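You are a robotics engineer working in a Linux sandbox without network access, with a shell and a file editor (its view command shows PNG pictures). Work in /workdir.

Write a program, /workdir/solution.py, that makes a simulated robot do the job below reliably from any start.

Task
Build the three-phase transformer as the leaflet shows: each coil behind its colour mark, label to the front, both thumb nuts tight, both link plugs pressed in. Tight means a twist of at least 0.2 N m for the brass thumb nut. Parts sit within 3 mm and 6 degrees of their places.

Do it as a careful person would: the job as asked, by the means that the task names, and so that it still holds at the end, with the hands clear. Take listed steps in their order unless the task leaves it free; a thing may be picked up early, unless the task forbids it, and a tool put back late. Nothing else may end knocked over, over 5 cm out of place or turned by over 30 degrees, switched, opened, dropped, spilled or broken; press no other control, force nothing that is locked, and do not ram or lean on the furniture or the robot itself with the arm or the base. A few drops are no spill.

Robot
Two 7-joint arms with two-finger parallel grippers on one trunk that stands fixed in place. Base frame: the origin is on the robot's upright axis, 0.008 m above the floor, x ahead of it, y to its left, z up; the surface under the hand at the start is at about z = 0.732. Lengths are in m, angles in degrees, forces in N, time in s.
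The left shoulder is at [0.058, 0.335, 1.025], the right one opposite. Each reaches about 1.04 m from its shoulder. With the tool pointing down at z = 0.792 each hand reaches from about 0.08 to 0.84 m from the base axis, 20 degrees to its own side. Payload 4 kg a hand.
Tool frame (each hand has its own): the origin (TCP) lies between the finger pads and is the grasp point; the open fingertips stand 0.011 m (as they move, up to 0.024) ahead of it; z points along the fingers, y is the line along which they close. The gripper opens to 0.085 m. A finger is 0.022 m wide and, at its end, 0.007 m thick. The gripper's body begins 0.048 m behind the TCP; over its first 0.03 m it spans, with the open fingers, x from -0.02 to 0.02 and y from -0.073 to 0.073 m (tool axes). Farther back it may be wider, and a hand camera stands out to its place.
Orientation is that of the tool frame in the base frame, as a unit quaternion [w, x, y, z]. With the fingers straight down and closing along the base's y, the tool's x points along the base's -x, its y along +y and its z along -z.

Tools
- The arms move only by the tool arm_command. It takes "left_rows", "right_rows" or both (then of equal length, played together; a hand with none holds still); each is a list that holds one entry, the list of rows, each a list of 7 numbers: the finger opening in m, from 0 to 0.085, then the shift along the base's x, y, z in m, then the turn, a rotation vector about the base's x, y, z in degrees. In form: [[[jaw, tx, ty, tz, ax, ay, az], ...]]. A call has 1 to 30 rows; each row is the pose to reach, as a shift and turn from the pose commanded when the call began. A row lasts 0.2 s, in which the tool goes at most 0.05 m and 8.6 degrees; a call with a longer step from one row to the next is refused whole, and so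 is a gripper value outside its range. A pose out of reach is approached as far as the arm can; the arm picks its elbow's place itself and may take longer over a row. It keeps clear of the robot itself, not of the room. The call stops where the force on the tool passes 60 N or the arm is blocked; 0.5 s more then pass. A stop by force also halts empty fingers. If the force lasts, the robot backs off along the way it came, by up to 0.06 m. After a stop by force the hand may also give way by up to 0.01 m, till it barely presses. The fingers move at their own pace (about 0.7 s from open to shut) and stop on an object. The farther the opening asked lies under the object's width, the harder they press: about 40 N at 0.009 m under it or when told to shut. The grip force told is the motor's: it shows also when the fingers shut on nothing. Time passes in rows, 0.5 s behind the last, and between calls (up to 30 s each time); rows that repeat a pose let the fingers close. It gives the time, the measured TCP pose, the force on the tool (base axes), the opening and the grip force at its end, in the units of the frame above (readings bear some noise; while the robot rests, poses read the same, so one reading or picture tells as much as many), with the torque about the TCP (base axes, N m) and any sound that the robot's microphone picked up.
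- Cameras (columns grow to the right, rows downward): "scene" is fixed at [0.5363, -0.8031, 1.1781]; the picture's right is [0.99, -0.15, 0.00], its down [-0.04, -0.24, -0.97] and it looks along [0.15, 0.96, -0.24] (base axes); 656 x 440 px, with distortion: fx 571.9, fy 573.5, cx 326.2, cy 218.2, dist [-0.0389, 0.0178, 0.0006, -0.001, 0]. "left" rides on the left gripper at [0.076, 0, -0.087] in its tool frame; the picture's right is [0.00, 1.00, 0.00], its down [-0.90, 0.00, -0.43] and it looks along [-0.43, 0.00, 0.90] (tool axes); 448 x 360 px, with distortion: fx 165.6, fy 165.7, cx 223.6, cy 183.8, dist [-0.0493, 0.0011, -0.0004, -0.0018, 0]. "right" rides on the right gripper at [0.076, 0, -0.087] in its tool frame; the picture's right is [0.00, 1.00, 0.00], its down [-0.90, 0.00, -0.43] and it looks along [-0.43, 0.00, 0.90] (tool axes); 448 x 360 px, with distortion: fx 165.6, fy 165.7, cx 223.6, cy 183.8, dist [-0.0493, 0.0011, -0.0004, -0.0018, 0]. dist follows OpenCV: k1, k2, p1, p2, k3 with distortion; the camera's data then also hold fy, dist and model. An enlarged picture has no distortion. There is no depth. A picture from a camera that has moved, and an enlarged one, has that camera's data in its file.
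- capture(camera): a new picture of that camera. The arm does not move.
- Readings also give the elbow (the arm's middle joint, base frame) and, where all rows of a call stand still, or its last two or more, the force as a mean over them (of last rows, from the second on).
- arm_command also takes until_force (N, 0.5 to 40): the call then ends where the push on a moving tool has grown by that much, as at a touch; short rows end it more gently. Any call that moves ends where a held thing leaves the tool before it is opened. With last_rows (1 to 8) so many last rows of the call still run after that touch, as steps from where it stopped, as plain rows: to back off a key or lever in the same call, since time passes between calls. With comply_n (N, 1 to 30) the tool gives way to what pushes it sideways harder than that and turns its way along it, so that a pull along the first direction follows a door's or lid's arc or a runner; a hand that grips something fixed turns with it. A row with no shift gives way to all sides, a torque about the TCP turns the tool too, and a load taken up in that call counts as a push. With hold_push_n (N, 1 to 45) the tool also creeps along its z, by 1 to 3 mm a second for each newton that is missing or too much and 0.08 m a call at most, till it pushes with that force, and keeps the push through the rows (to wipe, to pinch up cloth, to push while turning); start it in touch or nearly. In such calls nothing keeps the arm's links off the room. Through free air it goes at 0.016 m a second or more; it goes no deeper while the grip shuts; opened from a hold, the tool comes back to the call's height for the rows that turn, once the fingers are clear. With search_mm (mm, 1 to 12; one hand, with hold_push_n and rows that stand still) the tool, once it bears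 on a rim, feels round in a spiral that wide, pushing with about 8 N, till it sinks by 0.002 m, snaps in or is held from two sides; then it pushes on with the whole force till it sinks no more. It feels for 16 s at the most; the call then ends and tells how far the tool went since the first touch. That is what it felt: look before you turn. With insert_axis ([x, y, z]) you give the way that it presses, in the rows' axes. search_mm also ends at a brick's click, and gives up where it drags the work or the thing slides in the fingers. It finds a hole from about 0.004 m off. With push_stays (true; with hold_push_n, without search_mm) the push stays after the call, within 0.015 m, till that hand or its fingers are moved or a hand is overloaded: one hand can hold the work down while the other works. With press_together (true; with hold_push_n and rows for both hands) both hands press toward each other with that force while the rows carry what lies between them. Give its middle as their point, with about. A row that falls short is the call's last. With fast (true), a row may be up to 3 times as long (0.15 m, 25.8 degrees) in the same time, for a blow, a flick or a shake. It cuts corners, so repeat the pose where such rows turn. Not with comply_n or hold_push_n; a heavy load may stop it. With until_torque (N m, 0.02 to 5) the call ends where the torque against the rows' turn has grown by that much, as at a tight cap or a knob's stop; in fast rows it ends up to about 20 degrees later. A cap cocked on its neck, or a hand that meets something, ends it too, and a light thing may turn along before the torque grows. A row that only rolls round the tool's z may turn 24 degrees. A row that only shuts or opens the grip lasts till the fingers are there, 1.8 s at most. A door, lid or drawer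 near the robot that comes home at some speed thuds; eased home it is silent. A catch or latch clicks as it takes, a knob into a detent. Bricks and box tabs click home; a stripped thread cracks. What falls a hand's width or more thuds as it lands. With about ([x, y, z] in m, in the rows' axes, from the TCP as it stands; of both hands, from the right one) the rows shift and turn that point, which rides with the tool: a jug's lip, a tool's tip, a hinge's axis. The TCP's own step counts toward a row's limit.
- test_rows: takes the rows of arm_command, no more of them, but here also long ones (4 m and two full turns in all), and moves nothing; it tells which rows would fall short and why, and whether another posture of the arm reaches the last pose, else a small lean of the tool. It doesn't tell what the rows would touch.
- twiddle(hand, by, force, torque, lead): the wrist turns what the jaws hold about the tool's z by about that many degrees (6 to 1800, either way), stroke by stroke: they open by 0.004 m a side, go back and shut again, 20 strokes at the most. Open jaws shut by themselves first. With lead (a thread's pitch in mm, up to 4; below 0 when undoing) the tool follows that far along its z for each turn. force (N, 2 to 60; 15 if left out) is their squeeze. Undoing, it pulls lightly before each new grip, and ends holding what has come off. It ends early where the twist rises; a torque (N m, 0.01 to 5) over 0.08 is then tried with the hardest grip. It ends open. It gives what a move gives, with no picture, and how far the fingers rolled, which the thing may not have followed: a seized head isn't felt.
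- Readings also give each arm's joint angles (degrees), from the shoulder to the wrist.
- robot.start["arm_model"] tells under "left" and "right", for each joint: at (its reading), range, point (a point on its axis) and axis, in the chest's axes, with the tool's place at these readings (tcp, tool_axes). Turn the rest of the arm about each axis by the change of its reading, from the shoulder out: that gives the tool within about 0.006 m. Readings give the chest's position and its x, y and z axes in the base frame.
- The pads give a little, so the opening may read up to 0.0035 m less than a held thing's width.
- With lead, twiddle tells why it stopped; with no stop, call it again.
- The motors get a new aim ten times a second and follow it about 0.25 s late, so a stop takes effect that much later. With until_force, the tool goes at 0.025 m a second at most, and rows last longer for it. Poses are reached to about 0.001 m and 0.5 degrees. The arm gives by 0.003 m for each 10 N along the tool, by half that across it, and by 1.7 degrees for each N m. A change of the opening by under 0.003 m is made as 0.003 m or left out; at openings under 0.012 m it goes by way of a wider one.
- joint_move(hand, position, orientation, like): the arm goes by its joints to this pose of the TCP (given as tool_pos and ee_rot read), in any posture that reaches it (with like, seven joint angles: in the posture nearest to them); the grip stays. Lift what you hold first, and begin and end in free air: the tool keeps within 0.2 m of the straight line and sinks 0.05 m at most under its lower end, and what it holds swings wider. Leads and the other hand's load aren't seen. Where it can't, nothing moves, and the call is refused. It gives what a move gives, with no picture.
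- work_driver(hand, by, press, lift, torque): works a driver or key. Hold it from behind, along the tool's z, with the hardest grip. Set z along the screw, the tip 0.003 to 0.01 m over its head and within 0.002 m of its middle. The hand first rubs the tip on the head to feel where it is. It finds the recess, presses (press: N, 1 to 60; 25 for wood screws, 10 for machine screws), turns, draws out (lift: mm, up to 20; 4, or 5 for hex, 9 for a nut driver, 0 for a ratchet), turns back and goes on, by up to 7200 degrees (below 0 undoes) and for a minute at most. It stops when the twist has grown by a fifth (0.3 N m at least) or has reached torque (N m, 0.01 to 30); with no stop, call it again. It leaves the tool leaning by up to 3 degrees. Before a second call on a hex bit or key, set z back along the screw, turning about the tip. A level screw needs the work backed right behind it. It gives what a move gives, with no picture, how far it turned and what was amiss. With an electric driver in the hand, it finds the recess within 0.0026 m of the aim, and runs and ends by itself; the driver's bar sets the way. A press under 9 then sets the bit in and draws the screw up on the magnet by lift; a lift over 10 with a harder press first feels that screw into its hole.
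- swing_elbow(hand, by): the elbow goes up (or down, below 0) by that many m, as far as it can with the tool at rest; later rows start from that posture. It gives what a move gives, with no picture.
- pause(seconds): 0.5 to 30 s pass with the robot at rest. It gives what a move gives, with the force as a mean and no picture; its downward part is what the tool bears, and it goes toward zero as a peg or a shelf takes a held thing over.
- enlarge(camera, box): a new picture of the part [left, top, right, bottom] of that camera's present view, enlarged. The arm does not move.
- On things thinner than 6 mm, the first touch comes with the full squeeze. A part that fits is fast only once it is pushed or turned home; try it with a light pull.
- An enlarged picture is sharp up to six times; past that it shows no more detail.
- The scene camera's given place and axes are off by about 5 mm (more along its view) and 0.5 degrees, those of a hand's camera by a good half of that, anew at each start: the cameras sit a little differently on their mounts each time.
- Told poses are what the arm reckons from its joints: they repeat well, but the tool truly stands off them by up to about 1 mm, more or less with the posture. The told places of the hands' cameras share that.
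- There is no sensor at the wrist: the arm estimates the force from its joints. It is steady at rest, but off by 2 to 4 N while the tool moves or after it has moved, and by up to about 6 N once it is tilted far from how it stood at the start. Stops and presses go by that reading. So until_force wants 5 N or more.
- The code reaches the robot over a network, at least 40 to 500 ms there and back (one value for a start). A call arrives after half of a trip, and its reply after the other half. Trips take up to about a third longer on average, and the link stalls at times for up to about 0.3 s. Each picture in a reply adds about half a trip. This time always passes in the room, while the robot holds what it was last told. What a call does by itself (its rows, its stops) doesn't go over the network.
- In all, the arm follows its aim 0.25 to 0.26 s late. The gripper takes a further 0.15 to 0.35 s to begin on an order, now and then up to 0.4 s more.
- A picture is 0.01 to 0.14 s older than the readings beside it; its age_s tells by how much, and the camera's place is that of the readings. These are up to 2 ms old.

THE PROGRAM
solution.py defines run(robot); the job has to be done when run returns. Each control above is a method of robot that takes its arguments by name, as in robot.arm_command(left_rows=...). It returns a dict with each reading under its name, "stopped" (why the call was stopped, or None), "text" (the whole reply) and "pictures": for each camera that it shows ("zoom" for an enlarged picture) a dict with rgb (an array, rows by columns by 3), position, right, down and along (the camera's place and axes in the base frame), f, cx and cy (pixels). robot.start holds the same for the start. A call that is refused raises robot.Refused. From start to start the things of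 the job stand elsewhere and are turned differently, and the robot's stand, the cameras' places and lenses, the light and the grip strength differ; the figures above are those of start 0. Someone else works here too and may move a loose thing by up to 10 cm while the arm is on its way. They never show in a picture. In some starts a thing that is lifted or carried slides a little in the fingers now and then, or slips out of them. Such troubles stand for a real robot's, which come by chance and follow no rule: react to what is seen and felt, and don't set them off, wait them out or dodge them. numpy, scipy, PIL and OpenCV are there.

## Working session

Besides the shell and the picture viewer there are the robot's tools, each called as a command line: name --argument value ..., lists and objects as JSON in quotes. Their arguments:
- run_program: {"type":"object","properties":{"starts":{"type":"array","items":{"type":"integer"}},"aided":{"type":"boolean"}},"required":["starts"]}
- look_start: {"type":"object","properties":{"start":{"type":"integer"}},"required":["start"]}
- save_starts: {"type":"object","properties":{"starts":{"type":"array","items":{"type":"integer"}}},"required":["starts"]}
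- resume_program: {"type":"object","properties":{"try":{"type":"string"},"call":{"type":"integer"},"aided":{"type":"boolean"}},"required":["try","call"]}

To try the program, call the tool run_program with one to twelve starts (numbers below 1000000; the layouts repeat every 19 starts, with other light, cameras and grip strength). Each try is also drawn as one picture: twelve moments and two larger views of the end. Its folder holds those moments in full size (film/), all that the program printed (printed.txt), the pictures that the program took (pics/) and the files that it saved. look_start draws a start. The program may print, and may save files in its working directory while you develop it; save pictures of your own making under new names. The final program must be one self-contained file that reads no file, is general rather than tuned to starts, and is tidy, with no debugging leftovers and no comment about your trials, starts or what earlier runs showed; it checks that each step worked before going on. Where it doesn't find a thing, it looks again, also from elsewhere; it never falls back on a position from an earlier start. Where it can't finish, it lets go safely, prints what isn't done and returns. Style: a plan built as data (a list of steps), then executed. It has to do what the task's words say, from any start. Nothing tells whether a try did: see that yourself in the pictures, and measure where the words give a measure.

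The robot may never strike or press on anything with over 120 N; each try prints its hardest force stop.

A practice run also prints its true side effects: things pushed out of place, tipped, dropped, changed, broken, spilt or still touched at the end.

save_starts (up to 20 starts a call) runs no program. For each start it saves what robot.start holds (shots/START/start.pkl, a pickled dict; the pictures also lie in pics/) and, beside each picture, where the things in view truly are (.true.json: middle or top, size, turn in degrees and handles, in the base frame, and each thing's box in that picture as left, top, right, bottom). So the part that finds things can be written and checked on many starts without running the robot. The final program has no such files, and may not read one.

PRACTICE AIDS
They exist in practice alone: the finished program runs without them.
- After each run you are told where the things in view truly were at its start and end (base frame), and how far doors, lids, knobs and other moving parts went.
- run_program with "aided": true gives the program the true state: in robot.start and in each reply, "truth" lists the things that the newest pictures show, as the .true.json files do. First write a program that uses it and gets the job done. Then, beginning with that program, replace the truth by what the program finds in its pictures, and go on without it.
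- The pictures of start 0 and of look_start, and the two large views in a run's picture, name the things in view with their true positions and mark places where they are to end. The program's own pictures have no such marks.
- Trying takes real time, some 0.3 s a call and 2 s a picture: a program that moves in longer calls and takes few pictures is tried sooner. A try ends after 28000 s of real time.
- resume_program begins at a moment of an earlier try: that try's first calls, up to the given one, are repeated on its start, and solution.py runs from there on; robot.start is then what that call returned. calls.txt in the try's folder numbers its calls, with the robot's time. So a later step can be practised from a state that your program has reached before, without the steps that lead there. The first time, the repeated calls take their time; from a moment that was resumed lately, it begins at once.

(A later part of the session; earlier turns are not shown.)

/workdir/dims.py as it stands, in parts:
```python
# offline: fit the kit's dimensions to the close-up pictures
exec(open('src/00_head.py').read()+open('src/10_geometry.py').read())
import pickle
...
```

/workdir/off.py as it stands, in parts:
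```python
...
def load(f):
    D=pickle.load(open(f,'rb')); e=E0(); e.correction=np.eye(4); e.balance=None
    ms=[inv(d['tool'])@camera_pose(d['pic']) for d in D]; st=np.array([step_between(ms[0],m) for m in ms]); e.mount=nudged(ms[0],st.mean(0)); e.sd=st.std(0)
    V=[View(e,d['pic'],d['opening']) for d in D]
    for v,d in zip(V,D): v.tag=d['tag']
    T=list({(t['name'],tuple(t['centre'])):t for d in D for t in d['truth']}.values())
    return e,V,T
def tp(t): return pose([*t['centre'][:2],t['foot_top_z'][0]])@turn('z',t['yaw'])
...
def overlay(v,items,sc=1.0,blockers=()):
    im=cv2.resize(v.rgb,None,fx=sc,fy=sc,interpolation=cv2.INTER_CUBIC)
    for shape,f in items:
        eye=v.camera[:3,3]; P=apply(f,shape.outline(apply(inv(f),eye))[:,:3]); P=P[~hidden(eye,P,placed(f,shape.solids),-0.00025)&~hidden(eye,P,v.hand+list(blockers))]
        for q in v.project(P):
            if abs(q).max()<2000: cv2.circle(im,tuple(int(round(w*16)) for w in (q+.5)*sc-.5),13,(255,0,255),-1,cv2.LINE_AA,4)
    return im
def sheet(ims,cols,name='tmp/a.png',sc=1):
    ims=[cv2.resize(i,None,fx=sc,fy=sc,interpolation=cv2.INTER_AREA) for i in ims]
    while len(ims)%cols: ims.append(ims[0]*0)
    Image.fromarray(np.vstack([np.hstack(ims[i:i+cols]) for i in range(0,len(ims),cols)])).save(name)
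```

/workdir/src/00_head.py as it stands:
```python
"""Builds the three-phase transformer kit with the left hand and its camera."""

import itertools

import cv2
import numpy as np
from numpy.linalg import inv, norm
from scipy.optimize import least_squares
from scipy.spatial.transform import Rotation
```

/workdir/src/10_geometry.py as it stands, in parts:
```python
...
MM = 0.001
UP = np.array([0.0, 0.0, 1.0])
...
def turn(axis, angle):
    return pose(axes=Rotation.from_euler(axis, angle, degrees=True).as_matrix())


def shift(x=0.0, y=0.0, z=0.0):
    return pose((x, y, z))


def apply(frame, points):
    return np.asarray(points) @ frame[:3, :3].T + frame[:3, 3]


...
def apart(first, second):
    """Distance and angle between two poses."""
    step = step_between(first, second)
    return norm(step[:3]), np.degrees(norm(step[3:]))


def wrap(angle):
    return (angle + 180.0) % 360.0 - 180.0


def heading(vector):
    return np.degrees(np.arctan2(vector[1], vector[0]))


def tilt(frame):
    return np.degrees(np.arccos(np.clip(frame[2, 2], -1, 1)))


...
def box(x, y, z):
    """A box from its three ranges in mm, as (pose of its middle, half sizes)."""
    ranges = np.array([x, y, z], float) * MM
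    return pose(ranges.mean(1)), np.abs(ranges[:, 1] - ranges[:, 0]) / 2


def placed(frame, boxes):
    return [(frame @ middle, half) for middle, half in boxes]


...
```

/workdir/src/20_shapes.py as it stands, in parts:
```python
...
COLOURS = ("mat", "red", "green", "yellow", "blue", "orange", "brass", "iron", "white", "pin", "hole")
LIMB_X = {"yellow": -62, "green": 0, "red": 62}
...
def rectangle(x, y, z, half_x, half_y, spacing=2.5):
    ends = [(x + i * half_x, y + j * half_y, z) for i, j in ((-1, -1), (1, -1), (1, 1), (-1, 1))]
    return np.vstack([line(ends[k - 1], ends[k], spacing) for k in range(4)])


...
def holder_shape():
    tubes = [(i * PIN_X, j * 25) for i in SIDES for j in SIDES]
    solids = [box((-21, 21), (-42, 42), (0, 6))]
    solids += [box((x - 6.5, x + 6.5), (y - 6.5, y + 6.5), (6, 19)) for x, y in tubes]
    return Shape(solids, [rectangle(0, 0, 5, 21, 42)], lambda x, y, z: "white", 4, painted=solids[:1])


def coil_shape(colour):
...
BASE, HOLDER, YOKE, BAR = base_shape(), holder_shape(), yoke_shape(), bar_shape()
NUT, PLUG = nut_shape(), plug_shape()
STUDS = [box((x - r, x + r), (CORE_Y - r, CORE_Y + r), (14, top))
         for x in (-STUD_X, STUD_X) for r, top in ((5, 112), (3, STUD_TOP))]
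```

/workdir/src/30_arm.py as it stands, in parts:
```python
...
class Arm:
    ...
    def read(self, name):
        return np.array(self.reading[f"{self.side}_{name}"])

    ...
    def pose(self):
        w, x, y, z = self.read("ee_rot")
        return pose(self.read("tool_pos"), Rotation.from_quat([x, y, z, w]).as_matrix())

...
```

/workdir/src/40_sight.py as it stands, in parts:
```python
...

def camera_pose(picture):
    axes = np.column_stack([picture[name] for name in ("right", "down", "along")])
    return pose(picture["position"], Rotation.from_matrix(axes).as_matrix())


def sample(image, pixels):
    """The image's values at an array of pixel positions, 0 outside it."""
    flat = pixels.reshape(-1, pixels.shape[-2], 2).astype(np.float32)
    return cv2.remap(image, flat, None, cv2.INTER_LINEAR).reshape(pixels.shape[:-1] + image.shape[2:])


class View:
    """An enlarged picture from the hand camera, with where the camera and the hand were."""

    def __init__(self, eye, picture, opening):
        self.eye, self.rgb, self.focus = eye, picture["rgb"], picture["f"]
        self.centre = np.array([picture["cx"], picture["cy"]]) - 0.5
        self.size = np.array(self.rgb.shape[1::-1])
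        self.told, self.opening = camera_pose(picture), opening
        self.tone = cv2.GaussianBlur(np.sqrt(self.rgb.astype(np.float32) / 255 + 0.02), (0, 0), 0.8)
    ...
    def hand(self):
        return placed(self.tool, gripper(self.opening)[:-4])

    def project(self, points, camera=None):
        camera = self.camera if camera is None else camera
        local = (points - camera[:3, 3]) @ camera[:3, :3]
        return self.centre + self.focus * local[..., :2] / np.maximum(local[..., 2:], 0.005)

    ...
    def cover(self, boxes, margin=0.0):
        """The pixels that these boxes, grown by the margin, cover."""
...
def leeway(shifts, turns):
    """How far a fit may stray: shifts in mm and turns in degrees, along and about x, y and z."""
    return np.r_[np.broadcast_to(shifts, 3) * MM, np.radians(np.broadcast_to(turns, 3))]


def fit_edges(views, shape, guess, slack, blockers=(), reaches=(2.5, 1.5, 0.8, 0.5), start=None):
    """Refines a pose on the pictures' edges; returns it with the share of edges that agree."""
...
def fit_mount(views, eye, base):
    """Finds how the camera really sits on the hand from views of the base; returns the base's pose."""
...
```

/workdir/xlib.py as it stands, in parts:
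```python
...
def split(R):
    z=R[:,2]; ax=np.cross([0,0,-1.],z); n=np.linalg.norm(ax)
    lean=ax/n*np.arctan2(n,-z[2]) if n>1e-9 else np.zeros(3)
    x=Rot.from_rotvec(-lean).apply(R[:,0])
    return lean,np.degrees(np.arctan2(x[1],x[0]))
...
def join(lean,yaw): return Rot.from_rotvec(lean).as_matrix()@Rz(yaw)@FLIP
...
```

View /workdir/tmp/a.png

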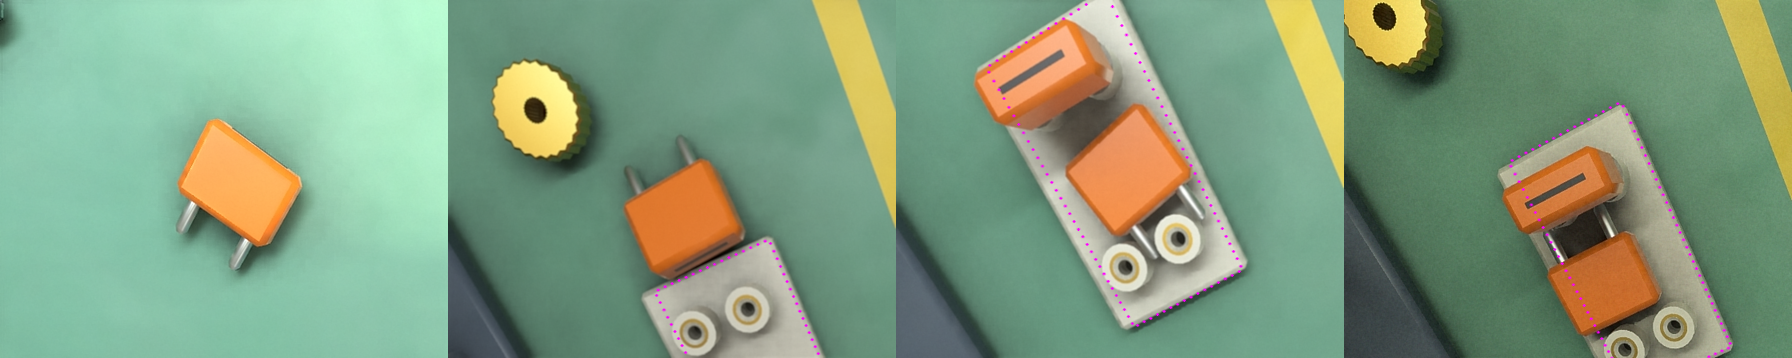

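```bash
cd /workdir; python3 - <<'E'
s=open('src/40_sight.py').read()
s=s.replace('''class View:''','''def ramp(values, low, high):
    return np.clip((values - low) / (high - low), 0, 1)


def mat_tint(pictures):
    """The green mat's colour in these pictures, with its green channel as 1."""
    pixels = np.vstack([rgb[::4, ::4].reshape(-1, 3) for rgb in pictures]).astype(float)
    red, green, blue = pixels.T
    mat = pixels[(green > 1.12 * red) & (green > 1.02 * blue) & (green > 40) & (green < 248)]
    return np.median(mat / mat[:, 1:2], 0) if len(mat) else MAT_TINT


def classify(rgb, tint):
    """For each of COLOURS, how much each pixel looks like it (0 to 1)."""
    image = cv2.GaussianBlur(rgb.astype(np.float32), (0, 0), 0.8) * np.float32(MAT_TINT / tint / 255)
    hue, saturation, value = cv2.split(cv2.cvtColor(image, cv2.COLOR_RGB2HSV))

    def hued(middle, spread, least):
        return ramp(np.abs(wrap(hue - middle)), spread + 3, spread - 3) * ramp(saturation, 0.8 * least, 1.2 * least)

    matlike = hued(145, 22, 0.17) * ramp(saturation, 0.46, 0.38)
    light = value / (np.median(value[matlike > 0.9]) if (matlike > 0.9).mean() > 0.03 else 0.65)
    grey, dark = ramp(saturation, 0.24, 0.14), ramp(light, 0.36, 0.24)
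    glare = hued(150, 35, 0.06) * ramp(value, 0.9, 0.96)
    maps = {
        "mat": np.maximum(matlike * (1 - dark), glare),
        "red": hued(-2, 15, 0.33),
        "green": hued(133, 15, 0.3) * ramp(saturation, 0.35, 0.43),
        "yellow": hued(55, 13, 0.38),
        "blue": hued(215, 22, 0.28),
        "orange": hued(28, 15, 0.36),
        "brass": np.maximum(hued(65, 33, 0.2), ramp(saturation, 0.2, 0.1) * ramp(light, 1.05, 1.3)),
        "iron": np.maximum(grey * ramp(light, 1.3, 1.05), dark),
        "white": grey * ramp(light, 0.55, 0.85),
        "pin": 0.4 * (1 - hued(28, 15, 0.36)) + 0.6 * grey,
        "hole": ramp(light, 0.85, 0.55),
    }
    return np.stack([maps[name] for name in COLOURS]).astype(np.float32)


class View:''')
s=s.replace('''def camera_pose''','''MAT_TINT = np.array([0.70, 1.0, 0.81])


def camera_pose''')
s=s.replace('''    def project(self''','''    @functools.cached_property
    def unblocked(self):
        return ~self.cover(self.hand, MM) & self.rgb.any(2)

    @functools.cached_property
    def evidence(self):
        """For each colour and pixel: from 1 (it is that colour) to -1 (it isn't), 0 behind the hand."""
        return (2 * classify(self.rgb, self.eye.tint) - 1) * self.unblocked

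    def looks_like(self, *colours):
        return self.evidence[[COLOURS.index(colour) for colour in colours]].max(0)

    def project(self''')
s+='''

def colour_score(views, shape, axes, middles, stride=1):
    """For many poses at once: the area (m2) of the shape that has the right colour less the area
    that hasn't, and the whole area, both as means over the views."""
    cells, normals = np.float32(shape.cells - shape.middle)[::stride], np.float32(shape.normals)[::stride]
    paint = shape.paint[::stride]
    weights = np.where(paint == COLOURS.index("hole"), np.float32(5), np.float32(1))
    score = whole = 0
    for view in views:
        camera = view.camera
        turned = np.float32(camera[:3, :3].T @ axes)
        places = np.float32((middles - camera[:3, 3]) @ camera[:3, :3])
        local = turned @ cells.T + places[:, :, None]
        sight = -(places / norm(places, axis=1, keepdims=True))[:, None] @ turned
        areas = np.maximum(sight[:, 0] @ normals.T, 0) * weights
        pixels = (local[:, :2] / local[:, 2:]).transpose(0, 2, 1) * view.focus + np.float32(view.centre)
        for colour in np.unique(paint):
            chosen = paint == colour
            score += (sample(view.evidence[colour], pixels[:, chosen]) * areas[:, chosen]).sum(1)
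        whole += areas.sum(1)
    return score / len(views), whole / len(views)


def colour_fit(views, shape, frame):
    """How well the colours match at this pose, from -1 to 1."""
    score, whole = colour_score(views, shape, frame[None, :3, :3], apply(frame, shape.middle)[None])
    return float(score[0] / whole[0])


def climb(views, shape, frames, slack, keep=1, rounds=14):
    """Improves many poses by random steps, dropping the worse ones; returns the best few."""
    random, tries = np.random.default_rng(0), 10
    axes = np.array([frame[:3, :3] for frame in frames])
    middles = np.array([apply(frame, shape.middle) for frame in frames])
    for count in range(rounds):
        tries = min(max(tries, 240 // len(axes)), 60)
        steps = random.normal(size=(len(axes), tries, 6)) * slack * 0.12 ** (count / rounds)
        steps *= random.random(steps.shape) < 0.6
        steps[:, 0] = 0
        steps = steps.reshape(-1, 6)
        axes = Rotation.from_rotvec(steps[:, 3:]).as_matrix() @ np.repeat(axes, tries, 0)
        middles = np.repeat(middles, tries, 0) + steps[:, :3]
        scores = colour_score(views, shape, axes, middles, 5 if len(axes) > 400 else 1)[0].reshape(-1, tries)
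        order = np.argsort(-scores.max(1))[:max(keep, int(0.55 * len(scores)))]
        best = order * tries + scores.argmax(1)[order]
        axes, middles = axes[best], middles[best]
    return [pose(middle, turned) @ shift(*-shape.middle) for turned, middle in zip(axes, middles)]


class Chart:
    """A level grid over a part of the bench, onto which views are drawn."""

    CELL = 2 * MM

    def __init__(self, frame, x_range, y_range):
        x, y = np.meshgrid(np.arange(*x_range, self.CELL), np.arange(*y_range, self.CELL))
        self.frame, self.points = frame, apply(frame, np.stack([x, y, 0 * x], -1))

    def draw(self, views, colours, height=0.0, known=()):
        """The mean evidence for any of the colours at this height; known things count against."""
        total, seen = 0, 0
        for view in views:
            pixels = view.project(self.points + height * UP)
            weight = np.where(view.cover(known, MM), np.float32(-0.1), np.float32(1))
            total += sample(np.where(weight < 0, weight, view.looks_like(*colours)), pixels)
            seen += sample(np.abs(weight) * view.unblocked, pixels)
        return ((total - 0.05) / (seen + 0.05)).astype(np.float32)

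    def spots(self, image, length, width, count):
        """The best places for a patch of this size that stands out from its surroundings."""
        reach = int((length / 2 + 0.015) / self.CELL)
        x, y = np.meshgrid(*[np.arange(-reach, reach + 1) * self.CELL] * 2)
        angles = np.arange(0, 180, 6) if length > 2 * width else [0]
        responses = []
        for angle in np.radians(angles):
            along, across = x * np.cos(angle) + y * np.sin(angle), y * np.cos(angle) - x * np.sin(angle)
            outside = np.hypot(np.maximum(np.abs(along) - (length - width) / 2, 0), across) - width / 2
            core, rim = outside < 0, np.abs(outside - 0.009) < 0.004
            kernel = np.float32(0.6 * core / core.sum() - 0.4 * rim / rim.sum())
            responses.append(cv2.filter2D(image, -1, kernel, borderType=cv2.BORDER_REPLICATE))
        best, turns, found = np.max(responses, 0), np.argmax(responses, 0), []
        while len(found) < count and best.max() > 0.15:
            cell = np.unravel_index(best.argmax(), best.shape)
            spot = pose(self.points[cell], self.frame[:3, :3]) @ turn("z", angles[turns[cell]])
            found.append((best[cell], spot))
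            near = np.abs(apply(inv(spot), self.points)[..., :2]) < (0.7 * length, 0.7 * width)
            best[near.all(-1)] = 0
        return found
'''
open('src/40_sight.py','w').write(s)
s=open('src/00_head.py').read().replace('import itertools','import functools\nimport itertools'); open('src/00_head.py','w').write(s)
s=open('src/20_shapes.py').read().replace('box((-21, 21), (-42, 42), (0, 6))','box((-22, 22), (-43, 43), (0, 6))').replace('rectangle(0, 0, 5, 21, 42)]','rectangle(0, 0, 5, 22, 43)]'); open('src/20_shapes.py','w').write(s)
E
cat > src/45_parts.py <<'E'
# ---------------------------------------------------------------------------
# The loose parts: how they can lie, how they are found and how they can be held
# ---------------------------------------------------------------------------

UPRIGHT, HALF_TURN, UPSIDE_DOWN = np.eye(4), turn("z", 180), turn("x", 180)
ON_FACE = [turn("x", 90), turn("x", -90)]
ON_END = [turn("y", 90), turn("y", -90)]


@dataclasses.dataclass(eq=False)
class Kind:
    """What all parts of one kind share."""

    name: str
    shape: Shape
    colours: tuple      # what gives it away from afar
    footprint: tuple    # length and width from above, in m
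    rests: list         # the ways it can lie
    alike: list         # turns that leave it the same
    grips: list         # (heading of the closing line, width in mm, point between the pads in mm)
    least_fit: tuple    # the least colour match and edge match that count as seeing it


def coil_kind(colour):
    grips = [(way, 52, (0, 0, z)) for way in (0, 90) for z in (26, 35)]
    return Kind(f"{colour} coil", coil_shape(colour), (colour, "iron", "orange"), (0.052, 0.052),
                [UPRIGHT, UPSIDE_DOWN] + ON_FACE + ON_END, [UPRIGHT], grips, (0.5, 0.55))


COILS = {colour: coil_kind(colour) for colour in LIMB_X}
IRON_YOKE = Kind("iron yoke", YOKE, ("iron",), (0.148, 0.024), [UPRIGHT],
                 [UPRIGHT, HALF_TURN], [(90, 24, (x, 0, 14)) for x in (0, -15, 15)], (0.5, 0.55))
CLAMP_BAR = Kind("clamp bar", BAR, ("blue",), (0.21, 0.028), [UPRIGHT, UPSIDE_DOWN, ON_FACE[0]],
                 [UPRIGHT, HALF_TURN], [(90, 33, (x, 0, 11)) for x in (0, -25, 25)], (0.4, 0.5))
THUMB_NUT = Kind("thumb nut", NUT, ("brass",), (0.024, 0.024), [UPRIGHT, UPSIDE_DOWN, ON_FACE[0]],
                 [turn("z", way) for way in range(0, 360, 15)],
                 [(way, 26, (0, 0, 11)) for way in range(0, 180, 15)], (0.55, 0.4))
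LINK_PLUG = Kind("link plug", PLUG, ("orange",), (0.018, 0.018), [UPRIGHT, UPSIDE_DOWN, ON_FACE[0], ON_END[0]],
                 [UPRIGHT, HALF_TURN], [(0, 31, (0, 0, 25)), (90, 13, (0, 0, 25))], (0.65, 0.55))
PLUG_HOLDER = Kind("plug holder", HOLDER, ("white", "orange"), (0.088, 0.042), [UPRIGHT],
                   [UPRIGHT], [], (-0.3, 0.3))


def resting(shape, spot, way):
    """The shape's pose when it lies this way with its middle over the spot."""
    frame = way @ shift(*-shape.middle)
    return spot @ shift(z=-apply(frame, shape.corners)[:, 2].min()) @ frame


def recognise(views, kind, spot, blockers):
    """The best pose of a part near the spot, with its colour match and edge match."""
    shape, slender = kind.shape, kind.footprint[0] > 2 * kind.footprint[1]
    guesses = [resting(shape, spot, turn("z", yaw) @ way)
               for way in kind.rests for yaw in range(0, 360, 180 if slender else 20)]
    slack = leeway(4, (1, 1, 3)) if slender else leeway(np.array([1, 1, 0.7]) * (3 + 80 * shape.radius), 9)
    results = []
    for guess in climb(views, shape, guesses, slack, keep=5):
        if not any(np.less(apart(guess, other), (2 * MM, 4)).all() for other, _, _ in results):
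            frame, edges = fit_edges(views, shape, guess, leeway(3, 4), blockers)
            results.append((frame, colour_fit(views, shape, frame), edges))
    return max(results, key=lambda result: result[1] + result[2])


def candidates(views, chart, kind, known, levels=(0.0,), count=4):
    """Spots where a part of this kind may lie, the likeliest first."""
    found = []
    for level in levels:
        height = level + 1.3 * kind.shape.middle[2]
        image = chart.draw(views, kind.colours, height, known)
        if len(kind.colours) > 2:
            own = np.maximum(chart.draw(views, kind.colours[:1], height, known) + 0.8, 0)
            image = (image + 1) * ramp(cv2.blur(own, (45, 45)), 0, 0.025) - 1
        found += [(merit, shift(z=level) @ spot) for merit, spot in chart.spots(image, *kind.footprint, count)]
    return [spot for _, spot in sorted(found, key=lambda item: -item[0])]
E
sed -i 's/^import functools/import dataclasses\nimport functools/' src/00_head.py
cat >> off.py <<'E'
KINDS={'iron yoke':IRON_YOKE,'clamp bar':CLAMP_BAR,'brass thumb nut':THUMB_NUT,'link plug':LINK_PLUG}|{c+' coil':COILS[c] for c in LIMB_X}
def ready(f):
    e,V,T=load(f); b=tp([t for t in T if t['name']=='transformer base'][0]); e.tint=mat_tint([v.rgb for v in V[:6]])
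    return e,V,T,fit_mount([v for v in V if v.tag=='base'],e,b)
E
cat > t2.py <<'E'
from off import *
ims=[]
for n,f in enumerate(sorted(glob.glob('runs/00*/data.pkl'))):
    e,V,T,B=ready(f); known=placed(B,BASE.solids+STUDS); print(f)
    ch=Chart(B,(-0.56,0.33),(-0.34,0.3)); out=''
    for nm,k in KINDS.items():
        c=candidates(V[:6],ch,k,known,count=6); tr=[t for t in T if t['name']==nm]
        out+=nm[:6]+':'+''.join('X' if min(norm(s[:2,3]-t['centre'][:2]) for t in tr)<0.02 else '.' for s in c)+' '
    print('  survey',out); out=''
    for t in T:
        if t['name'] not in KINDS: continue
        k=KINDS[t['name']]; t0=time.time()
        vs=sorted([v for v in V if v.tag==t['name']],key=lambda v:norm(v.project(np.array(t['centre']))-v.size/2))[:2]
        r=k.shape.radius+0.03
        c=candidates(vs,Chart(pose([*t['centre'][:2],B[2,3]]),(-r,r),(-r,r)),k,known)
        s=min(c,key=lambda s:norm(s[:2,3]-t['centre'][:2]))
        F,cf,ef=recognise(vs,k,s,known)
        out+=f" | {t['name'][:5]} {norm(apply(F,k.shape.middle)-t['centre'])*1e3:.1f} y{wrap(heading(F[:3,0])-t['yaw']):.0f} t{tilt(F)-t['tilt']:.0f} {cf:.2f} {ef:.2f}"
        if t['tilt']>0: ims.append(overlay(vs[0],[(k.shape,F)]))
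    print('  ',out,round(time.time()-t0,1))
sheet(ims,6,sc=0.7)
E
time python3 t2.py
```

```text
runs/007_start15/data.pkl
  survey iron y:X..... clamp :X brass :X.X... link p:XX.X.X yellow:X.... green :X. red co:X..... 
    | yello 0.4 y-0 t0 0.71 0.93 | green 1.0 y0 t0 0.62 0.93 | red c 1.1 y0 t0 0.49 0.92 | iron  1.1 y-180 t1 0.83 0.87 | clamp 6.5 y-0 t4 0.87 0.89 | brass 0.8 y-91 t4 0.55 0.64 | link  2.2 y0 t2 0.93 0.83 | brass 0.1 y-173 t2 0.20 0.73 | link  1.2 y-1 t0 0.77 0.95 0.3
runs/008_start10/data.pkl
  survey iron y:X..... clamp :X.. brass :XX.... link p:.XXXX. yellow:X.. green :X.. red co:X... 
    | yello 2.2 y0 t0 0.64 0.94 | green 1.4 y0 t0 0.60 0.97 | red c 1.9 y-0 t0 0.50 0.90 | iron  1.5 y-180 t0 0.72 0.97 | clamp 2.3 y0 t8 0.89 0.85 | brass 1.7 y72 t4 0.90 0.63 | link  2.4 y0 t0 0.80 0.89 | brass 2.1 y-124 t3 0.92 0.66 | link  11.0 y180 t39 0.93 0.57 0.4
runs/009_start0/data.pkl
  survey iron y:X..... clamp :X brass :X.X... link p:XXXX.. yellow:X.. green :X red co:X.. 
    | yello 1.5 y-0 t0 0.68 0.72 | green 1.0 y-1 t1 0.59 0.73 | red c 0.3 y-0 t0 0.51 0.70 | iron  0.9 y-1 t1 0.74 0.82 | clamp 0.6 y179 t3 0.97 0.74 | brass 1.1 y-53 t2 0.93 0.49 | link  2.6 y-1 t3 0.95 0.72 | brass 2.2 y77 t10 0.99 0.45 | link  27.9 y14 t86 0.80 0.39 0.4
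runs/009_start11/data.pkl
  survey iron y:X..... clamp :X.. brass :XX.... link p:XXX... yellow:X... green :X red co:X.... 
    | yello 1.8 y0 t0 0.61 0.92 | green 1.5 y0 t0 0.62 0.92 | red c 0.9 y0 t0 0.49 0.93 | iron  3.3 y1 t5 0.90 0.75 | clamp 1.6 y-179 t3 0.98 0.93 | brass 1.8 y86 t2 0.97 0.63 | link  11.5 y-180 t8 0.90 0.69 | brass 1.1 y-115 t7 0.86 0.62 | link  2.3 y-0 t0 0.85 0.84 0.4
runs/009_start18/data.pkl
  survey iron y:X..... clamp :X brass :XX.... link p:XX.X.X yellow:X..... green :X. red co:X... 
    | yello 0.7 y-0 t0 0.60 0.96 | green 0.7 y-0 t0 0.54 0.91 | red c 0.2 y-0 t0 0.47 0.95 | iron  2.9 y-180 t2 0.99 0.96 | clamp 1.8 y-180 t1 0.91 0.92 | brass 1.4 y9 t3 0.89 0.59 | link  2.2 y178 t-4 0.95 0.56 | brass 1.5 y-82 t4 0.89 0.58 | link  0.8 y-0 t0 0.79 0.95 0.3
runs/009_start5/data.pkl
  survey iron y:X..... clamp :X.. brass :XX.... link p:XX.X.. yellow:X..... green :X... red co:X.... 
    | yello 0.9 y0 t0 0.63 0.96 | green 0.3 y-0 t0 0.52 0.97 | red c 0.2 y-0 t0 0.44 0.92 | iron  0.7 y-0 t0 0.70 0.93 | clamp 2.9 y0 t2 1.00 0.95 | brass 0.5 y31 t2 0.97 0.75 | link  0.8 y-0 t0 0.85 0.96 | brass 0.6 y8 t1 0.98 0.73 | link  2.6 y-0 t-16 0.95 0.64 0.4
real	0m27.291s
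user	0m35.135s
sys	0m0.399s
```

View /workdir/tmp/a.png

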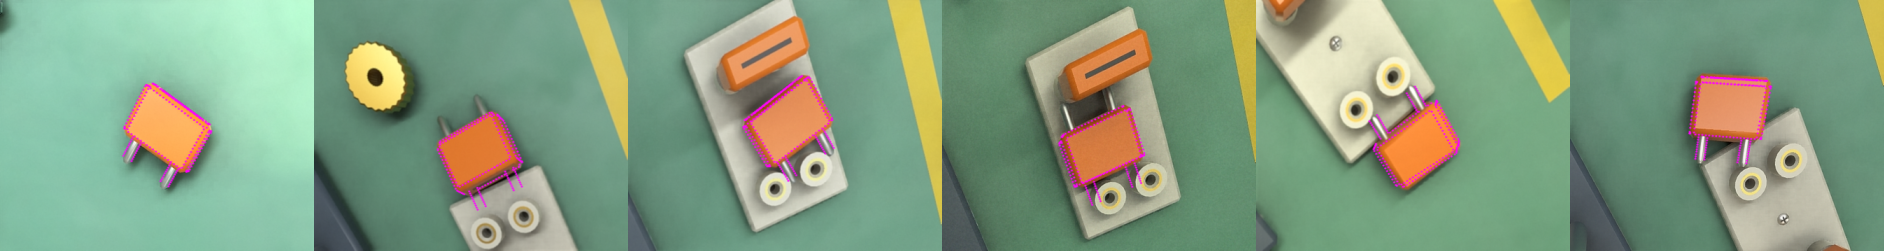

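```bash
cd /workdir && ls && wc -l src/*.py && cat src/00_head.py src/10_geometry.py src/20_shapes.py
```

```text
dims.py
dims_base.py
dims_f.py
dims_parts.py
mont.py
off.py
pics
runs
sheet.py
shots
solution.py
src
start0
t1.py
t2.py
tmp
tri.py
xlib.py
   11 src/00_head.py
  105 src/10_geometry.py
  177 src/20_shapes.py
  162 src/30_arm.py
  295 src/40_sight.py
   74 src/45_parts.py
  824 total
"""Builds the three-phase transformer kit with the left hand and its camera."""

import dataclasses
import functools
import itertools

import cv2
import numpy as np
from numpy.linalg import inv, norm
from scipy.optimize import least_squares
from scipy.spatial.transform import Rotation
# ---------------------------------------------------------------------------
# Geometry. A pose is a 4 x 4 matrix; lengths are in metres, angles in degrees.
# ---------------------------------------------------------------------------

MM = 0.001
UP = np.array([0.0, 0.0, 1.0])
CUBE = np.array(list(itertools.product((-1.0, 1.0), repeat=3)))


def pose(position=(0, 0, 0), axes=np.eye(3)):
    result = np.eye(4)
    result[:3, :3], result[:3, 3] = axes, position
    return result


def turn(axis, angle):
    return pose(axes=Rotation.from_euler(axis, angle, degrees=True).as_matrix())


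def shift(x=0.0, y=0.0, z=0.0):
    return pose((x, y, z))


def apply(frame, points):
    return np.asarray(points) @ frame[:3, :3].T + frame[:3, 3]


def nudged(frame, step):
    """The pose shifted by step[:3] and turned in place by the rotation vector step[3:] (rad)."""
    return pose(frame[:3, 3] + step[:3], Rotation.from_rotvec(step[3:]).as_matrix() @ frame[:3, :3])


def step_between(first, second):
    spin = Rotation.from_matrix(second[:3, :3] @ first[:3, :3].T).as_rotvec()
    return np.r_[second[:3, 3] - first[:3, 3], spin]


def apart(first, second):
    """Distance and angle between two poses."""
    step = step_between(first, second)
    return norm(step[:3]), np.degrees(norm(step[3:]))


def wrap(angle):
    return (angle + 180.0) % 360.0 - 180.0


def heading(vector):
    return np.degrees(np.arctan2(vector[1], vector[0]))


def tilt(frame):
    return np.degrees(np.arccos(np.clip(frame[2, 2], -1, 1)))


def swing(source, target):
    """The shortest rotation vector that takes one unit vector to another."""
    axis = np.cross(source, target)
    return axis / max(norm(axis), 1e-12) * np.arctan2(norm(axis), np.dot(source, target))


def box(x, y, z):
    """A box from its three ranges in mm, as (pose of its middle, half sizes)."""
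    ranges = np.array([x, y, z], float) * MM
    return pose(ranges.mean(1)), np.abs(ranges[:, 1] - ranges[:, 0]) / 2


def placed(frame, boxes):
    return [(frame @ middle, half) for middle, half in boxes]


def corners(boxes):
    return np.vstack([apply(middle, CUBE * half) for middle, half in boxes])


def skin(boxes, spacing):
    """Points spread over the faces of boxes."""
    result = []
    for middle, half in boxes:
        ticks = [np.linspace(-1, 1, int(np.ceil(2 * size / spacing)) + 1) for size in half]
        grid = np.stack(np.meshgrid(*ticks), -1).reshape(-1, 3)
        result.append(apply(middle, grid[np.abs(grid).max(1) == 1] * half))
    return np.vstack(result)


def clearance(points, boxes):
    """Each point's distance from the nearest box (below 0 inside it)."""
    result = np.ones(len(points))
    for middle, half in boxes:
        over = np.abs((points - middle[:3, 3]) @ middle[:3, :3]) - half
        result = np.minimum(result, norm(np.maximum(over, 0), axis=1) + np.minimum(over.max(1), 0))
    return result


def hidden(eye, points, boxes, margin=0.0):
    """Which points have a box, grown by the margin, between them and the eye."""
    result = np.zeros(len(points), bool)
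    for middle, half in boxes:
        origin = (eye - middle[:3, 3]) @ middle[:3, :3]
        rays = (points - eye) @ middle[:3, :3] + 1e-12
        size = np.maximum(half + margin, 0)
        first, second = (-size - origin) / rays, (size - origin) / rays
        enter, leave = np.minimum(first, second).max(1), np.maximum(first, second).min(1)
        result |= (enter < leave) & (enter < 1) & (leave > 0)
    return result
# ---------------------------------------------------------------------------
# The kit's shapes, given in mm. Each has x along the transformer, y to its back
# and z up from its own underside.
# ---------------------------------------------------------------------------

SIDES = (-1, 1)
COLOURS = ("mat", "red", "green", "yellow", "blue", "orange", "brass", "iron", "white", "pin", "hole")
LIMB_X = {"yellow": -62, "green": 0, "red": 62}
CORE_Y, RAIL_TOP, LIMB_TOP = 20, 40, 94
STUD_X, STUD_TOP = 97, 135
SOCKET_X, SOCKET_Y, SOCKET_TOP = 27, -50, 30
PIN_X, PIN_LENGTH = 9.5, 13


def line(start, end, spacing=2.5):
    """Edge samples: rows of a point and the edge's direction there."""
    start, way = np.array(start, float), np.subtract(end, start)
    count = max(int(norm(way) / spacing), 2)
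    parts = (np.arange(count)[:, None] + 0.5) / count
    return np.c_[(start + parts * way) * MM, np.tile(way / norm(way), (count, 1))]


def rectangle(x, y, z, half_x, half_y, spacing=2.5):
    ends = [(x + i * half_x, y + j * half_y, z) for i, j in ((-1, -1), (1, -1), (1, 1), (-1, 1))]
    return np.vstack([line(ends[k - 1], ends[k], spacing) for k in range(4)])


def uprights(x, y, heights, half_x, half_y, spacing=2.5):
    return np.vstack([line(*[(x + i * half_x, y + j * half_y, z) for z in heights], spacing)
                      for i in SIDES for j in SIDES])


def circle(x, y, z, radius, count=24):
    angles = np.arange(count) * 2 * np.pi / count
    cos, sin = np.cos(angles), np.sin(angles)
    return np.c_[np.c_[x + radius * cos, y + radius * sin, z + 0 * cos] * MM, -sin, cos, 0 * cos]


def disc(radius, heights):
    """A cylinder as a fan of boxes."""
    strip = [box((-0.97 * radius, 0.97 * radius), (-0.26 * radius, 0.26 * radius), heights)]
    return [placed(turn("z", angle), strip)[0] for angle in range(0, 180, 30)]


def facets(solids, spacing):
    """Small cells that cover the outside of the boxes: middles, and normals as long as their area."""
    points, normals = [], []
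    for index, (middle, half) in enumerate(solids):
        counts = np.ceil(2 * half / spacing).astype(int)
        for axis, side in itertools.product(range(3), SIDES):
            ticks = [[side] if k == axis else (2 * np.arange(n) + 1) / n - 1 for k, n in enumerate(counts)]
            cells = apply(middle, np.stack(np.meshgrid(*ticks), -1).reshape(-1, 3) * half)
            normal = side * middle[:3, axis]
            bare = (clearance(cells + 1e-5 * normal, solids) > 0) & (clearance(cells, solids[:index]) > 1e-6)
            points.append(cells[bare])
            normals.append(np.tile(normal * 4 * half.prod() / half[axis] / len(cells), (bare.sum(), 1)))
    return np.vstack(points), np.vstack(normals)


class Shape:
    """How a thing looks: solid boxes, sharp edges, upright round rods and the colour of its faces."""

    def __init__(self, solids, edges, paint, grain, rods=(), painted=None):
        self.solids, self.edges, self.rods = solids, np.vstack(edges), rods
        self.corners = corners(solids)
        self.middle = (self.corners.min(0) + self.corners.max(0)) / 2
        self.radius = norm(self.corners - self.middle, axis=1).max()
        self.cells, self.normals = facets(painted or solids, grain * MM)
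        self.paint = np.array([COLOURS.index(paint(*cell / MM)) for cell in self.cells])

    def outline(self, eye):
        """The edges, with the flanks of the rods as an eye at this place sees them."""
        edges = [self.edges]
        for x, y, heights, radius in self.rods:
            way = eye[:2] / MM - (x, y)
            for side in SIDES:
                angle = np.arctan2(way[1], way[0]) + side * np.arccos(min(radius / norm(way), 1))
                ends = [(x + radius * np.cos(angle), y + radius * np.sin(angle), z) for z in heights]
                edges.append(line(*ends, spacing=radius / 2))
        return np.vstack(edges)


def base_shape():
    def paint(x, y, z):
        for colour, middle in LIMB_X.items():
            if abs(x - middle) < 20 and abs(y + 18) < 10:
                return colour
        return "white" if abs(y + 51) < 10 and (abs(x) < 10 or 58 < abs(x) < 94) else "iron"

    sockets = [i * SOCKET_X + j * PIN_X for i in SIDES for j in SIDES]
    studs = [side * STUD_X for side in SIDES]
    solids = [box((-115, 115), (-72, 72), (0, 14)), box((-84, 84), (-3, 43), (14, RAIL_TOP))]
    solids += [box((x - 12, x + 12), (8, 32), (14, LIMB_TOP - 1.5)) for x in LIMB_X.values()]
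    solids += [box((x - 6.5, x + 6.5), (-56.5, -43.5), (14, SOCKET_TOP)) for x in sockets]
    edges = [rectangle(side * 76, -52, 14, 18.05, 9.1) for side in SIDES]
    edges += [circle(x, SOCKET_Y, SOCKET_TOP, radius) for x in sockets for radius in (3.45, 4.65)]
    for x in LIMB_X.values():
        edges += [rectangle(x, -18, 14, 20, 10), rectangle(x, CORE_Y, LIMB_TOP, 10.5, 10.5),
                  uprights(x, CORE_Y, (45, 91), 12, 12, 4)]
    rods = []
    for x in studs:
        edges += [circle(x, CORE_Y, STUD_TOP, 2, 16)]
        rods += [(x, CORE_Y, (40, 110), 4.95), (x, CORE_Y, (115, 133.5), 2.97)]
    return Shape(solids, edges, paint, 5, rods, painted=[box((-105, 105), (-68, -5), (13.9, 14))])


def holder_shape():
    tubes = [(i * PIN_X, j * 25) for i in SIDES for j in SIDES]
    solids = [box((-22, 22), (-43, 43), (0, 6))]
    solids += [box((x - 6.5, x + 6.5), (y - 6.5, y + 6.5), (6, 19)) for x, y in tubes]
    return Shape(solids, [rectangle(0, 0, 5, 22, 43)], lambda x, y, z: "white", 4, painted=solids[:1])


def coil_shape(colour):
    def paint(x, y, z):
        if z > 52 and abs(x) < 20 and abs(y + 19.5) < 4.5:
            return colour
        if abs(z - 26.2) > 23.2:
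            return "iron"
        if abs(z - 26) > 16:
            return "orange"
        return "white" if y < -24 and abs(x) < 17 and abs(z - 26) < 10 else colour

    solids = [box((-25, 25), (-25, 25), (3, 49.4))]
    solids += [box((-26, 26), (-26, 26), heights) for heights in ((0, 3), (49.4, 52.4))]
    edges = [rectangle(0, 0, z, 26, 26) for z in (0, 49.4, 52.4)]
    edges += [rectangle(0, 0, 52.4, 12.6, 12.6, 1.5), rectangle(0, -19.5, 52.4, 20, 4.5, 1.5),
              uprights(0, 0, (10, 42), 25, 25)]
    return Shape(solids, edges, paint, 3.3)


def yoke_shape():
    edges = [rectangle(0, 0, z, 74, 12) for z in (0, 24)] + [uprights(0, 0, (0, 24), 74, 12)]
    return Shape([box((-74, 74), (-12, 12), (0, 24))], edges, lambda x, y, z: "iron", 5)


def bar_shape():
    solids = [box((-110, 110), (-16.5, 16.5), (9, 15))]
    solids += [box((-74, 74), (side * 13, side * 16.5), (0, 9)) for side in SIDES]
    edges = [rectangle(0, 0, z, 109.9, 16.4) for z in (9.1, 14.9)]
    for side in SIDES:
        edges += [circle(side * STUD_X, 0, z, 4.3, 32) for z in (9, 15)]
        edges += [line((-74, side * 16.5, 0), (74, side * 16.5, 0))]
    return Shape(solids, edges, lambda x, y, z: "blue", 6)


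def nut_shape():
    def paint(x, y, z):
        return "hole" if np.hypot(x, y) < 3 else "brass"

    edges = [circle(0, 0, z, 3.3, 32) for z in (0, 16.4)] + [circle(0, 0, z, 12.5, 61) for z in (5.6, 16)]
    return Shape(disc(12.4, (5.4, 16.4)) + disc(7, (0, 5.4)), edges, paint, 2.2, [(0, 0, (6, 16), 12.9)])


def plug_shape():
    def paint(x, y, z):
        if z > 34.9 and abs(x) < 9.5 and abs(y) < 0.9:
            return "pin"
        return "orange" if z > PIN_LENGTH - 0.1 else "pin"

    body = (PIN_LENGTH, 33)
    solids = [box((-13.5, 13.5), (-6.5, 6.5), body), box((-15.5, 15.5), (-4.5, 4.5), body),
              box((-13.5, 13.5), (-4.5, 4.5), (33, 35))]
    edges = [rectangle(0, 0, 35, 9.55, 0.9, 0.8), rectangle(0, 0, 35, 13.5, 4.5, 1.5),
             uprights(0, 0, body, 15.5, 4.5, 1.5), uprights(0, 0, body, 13.5, 6.5, 1.5)]
    for side, z in itertools.product(SIDES, body):
        edges += [line((-13.5, side * 6.5, z), (13.5, side * 6.5, z), 1.5),
                  line((side * 15.5, -4.5, z), (side * 15.5, 4.5, z), 1.5)]
    pins = [side * PIN_X for side in SIDES]
    solids += [box((x - 1.5, x + 1.5), (-1.5, 1.5), (0, PIN_LENGTH)) for x in pins]
    return Shape(solids, edges, paint, 2, [(x, 0, (2, 12), 2) for x in pins])


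BASE, HOLDER, YOKE, BAR = base_shape(), holder_shape(), yoke_shape(), bar_shape()
NUT, PLUG = nut_shape(), plug_shape()
STUDS = [box((x - r, x + r), (CORE_Y - r, CORE_Y + r), (14, top))
         for x in (-STUD_X, STUD_X) for r, top in ((5, 112), (3, STUD_TOP))]
```

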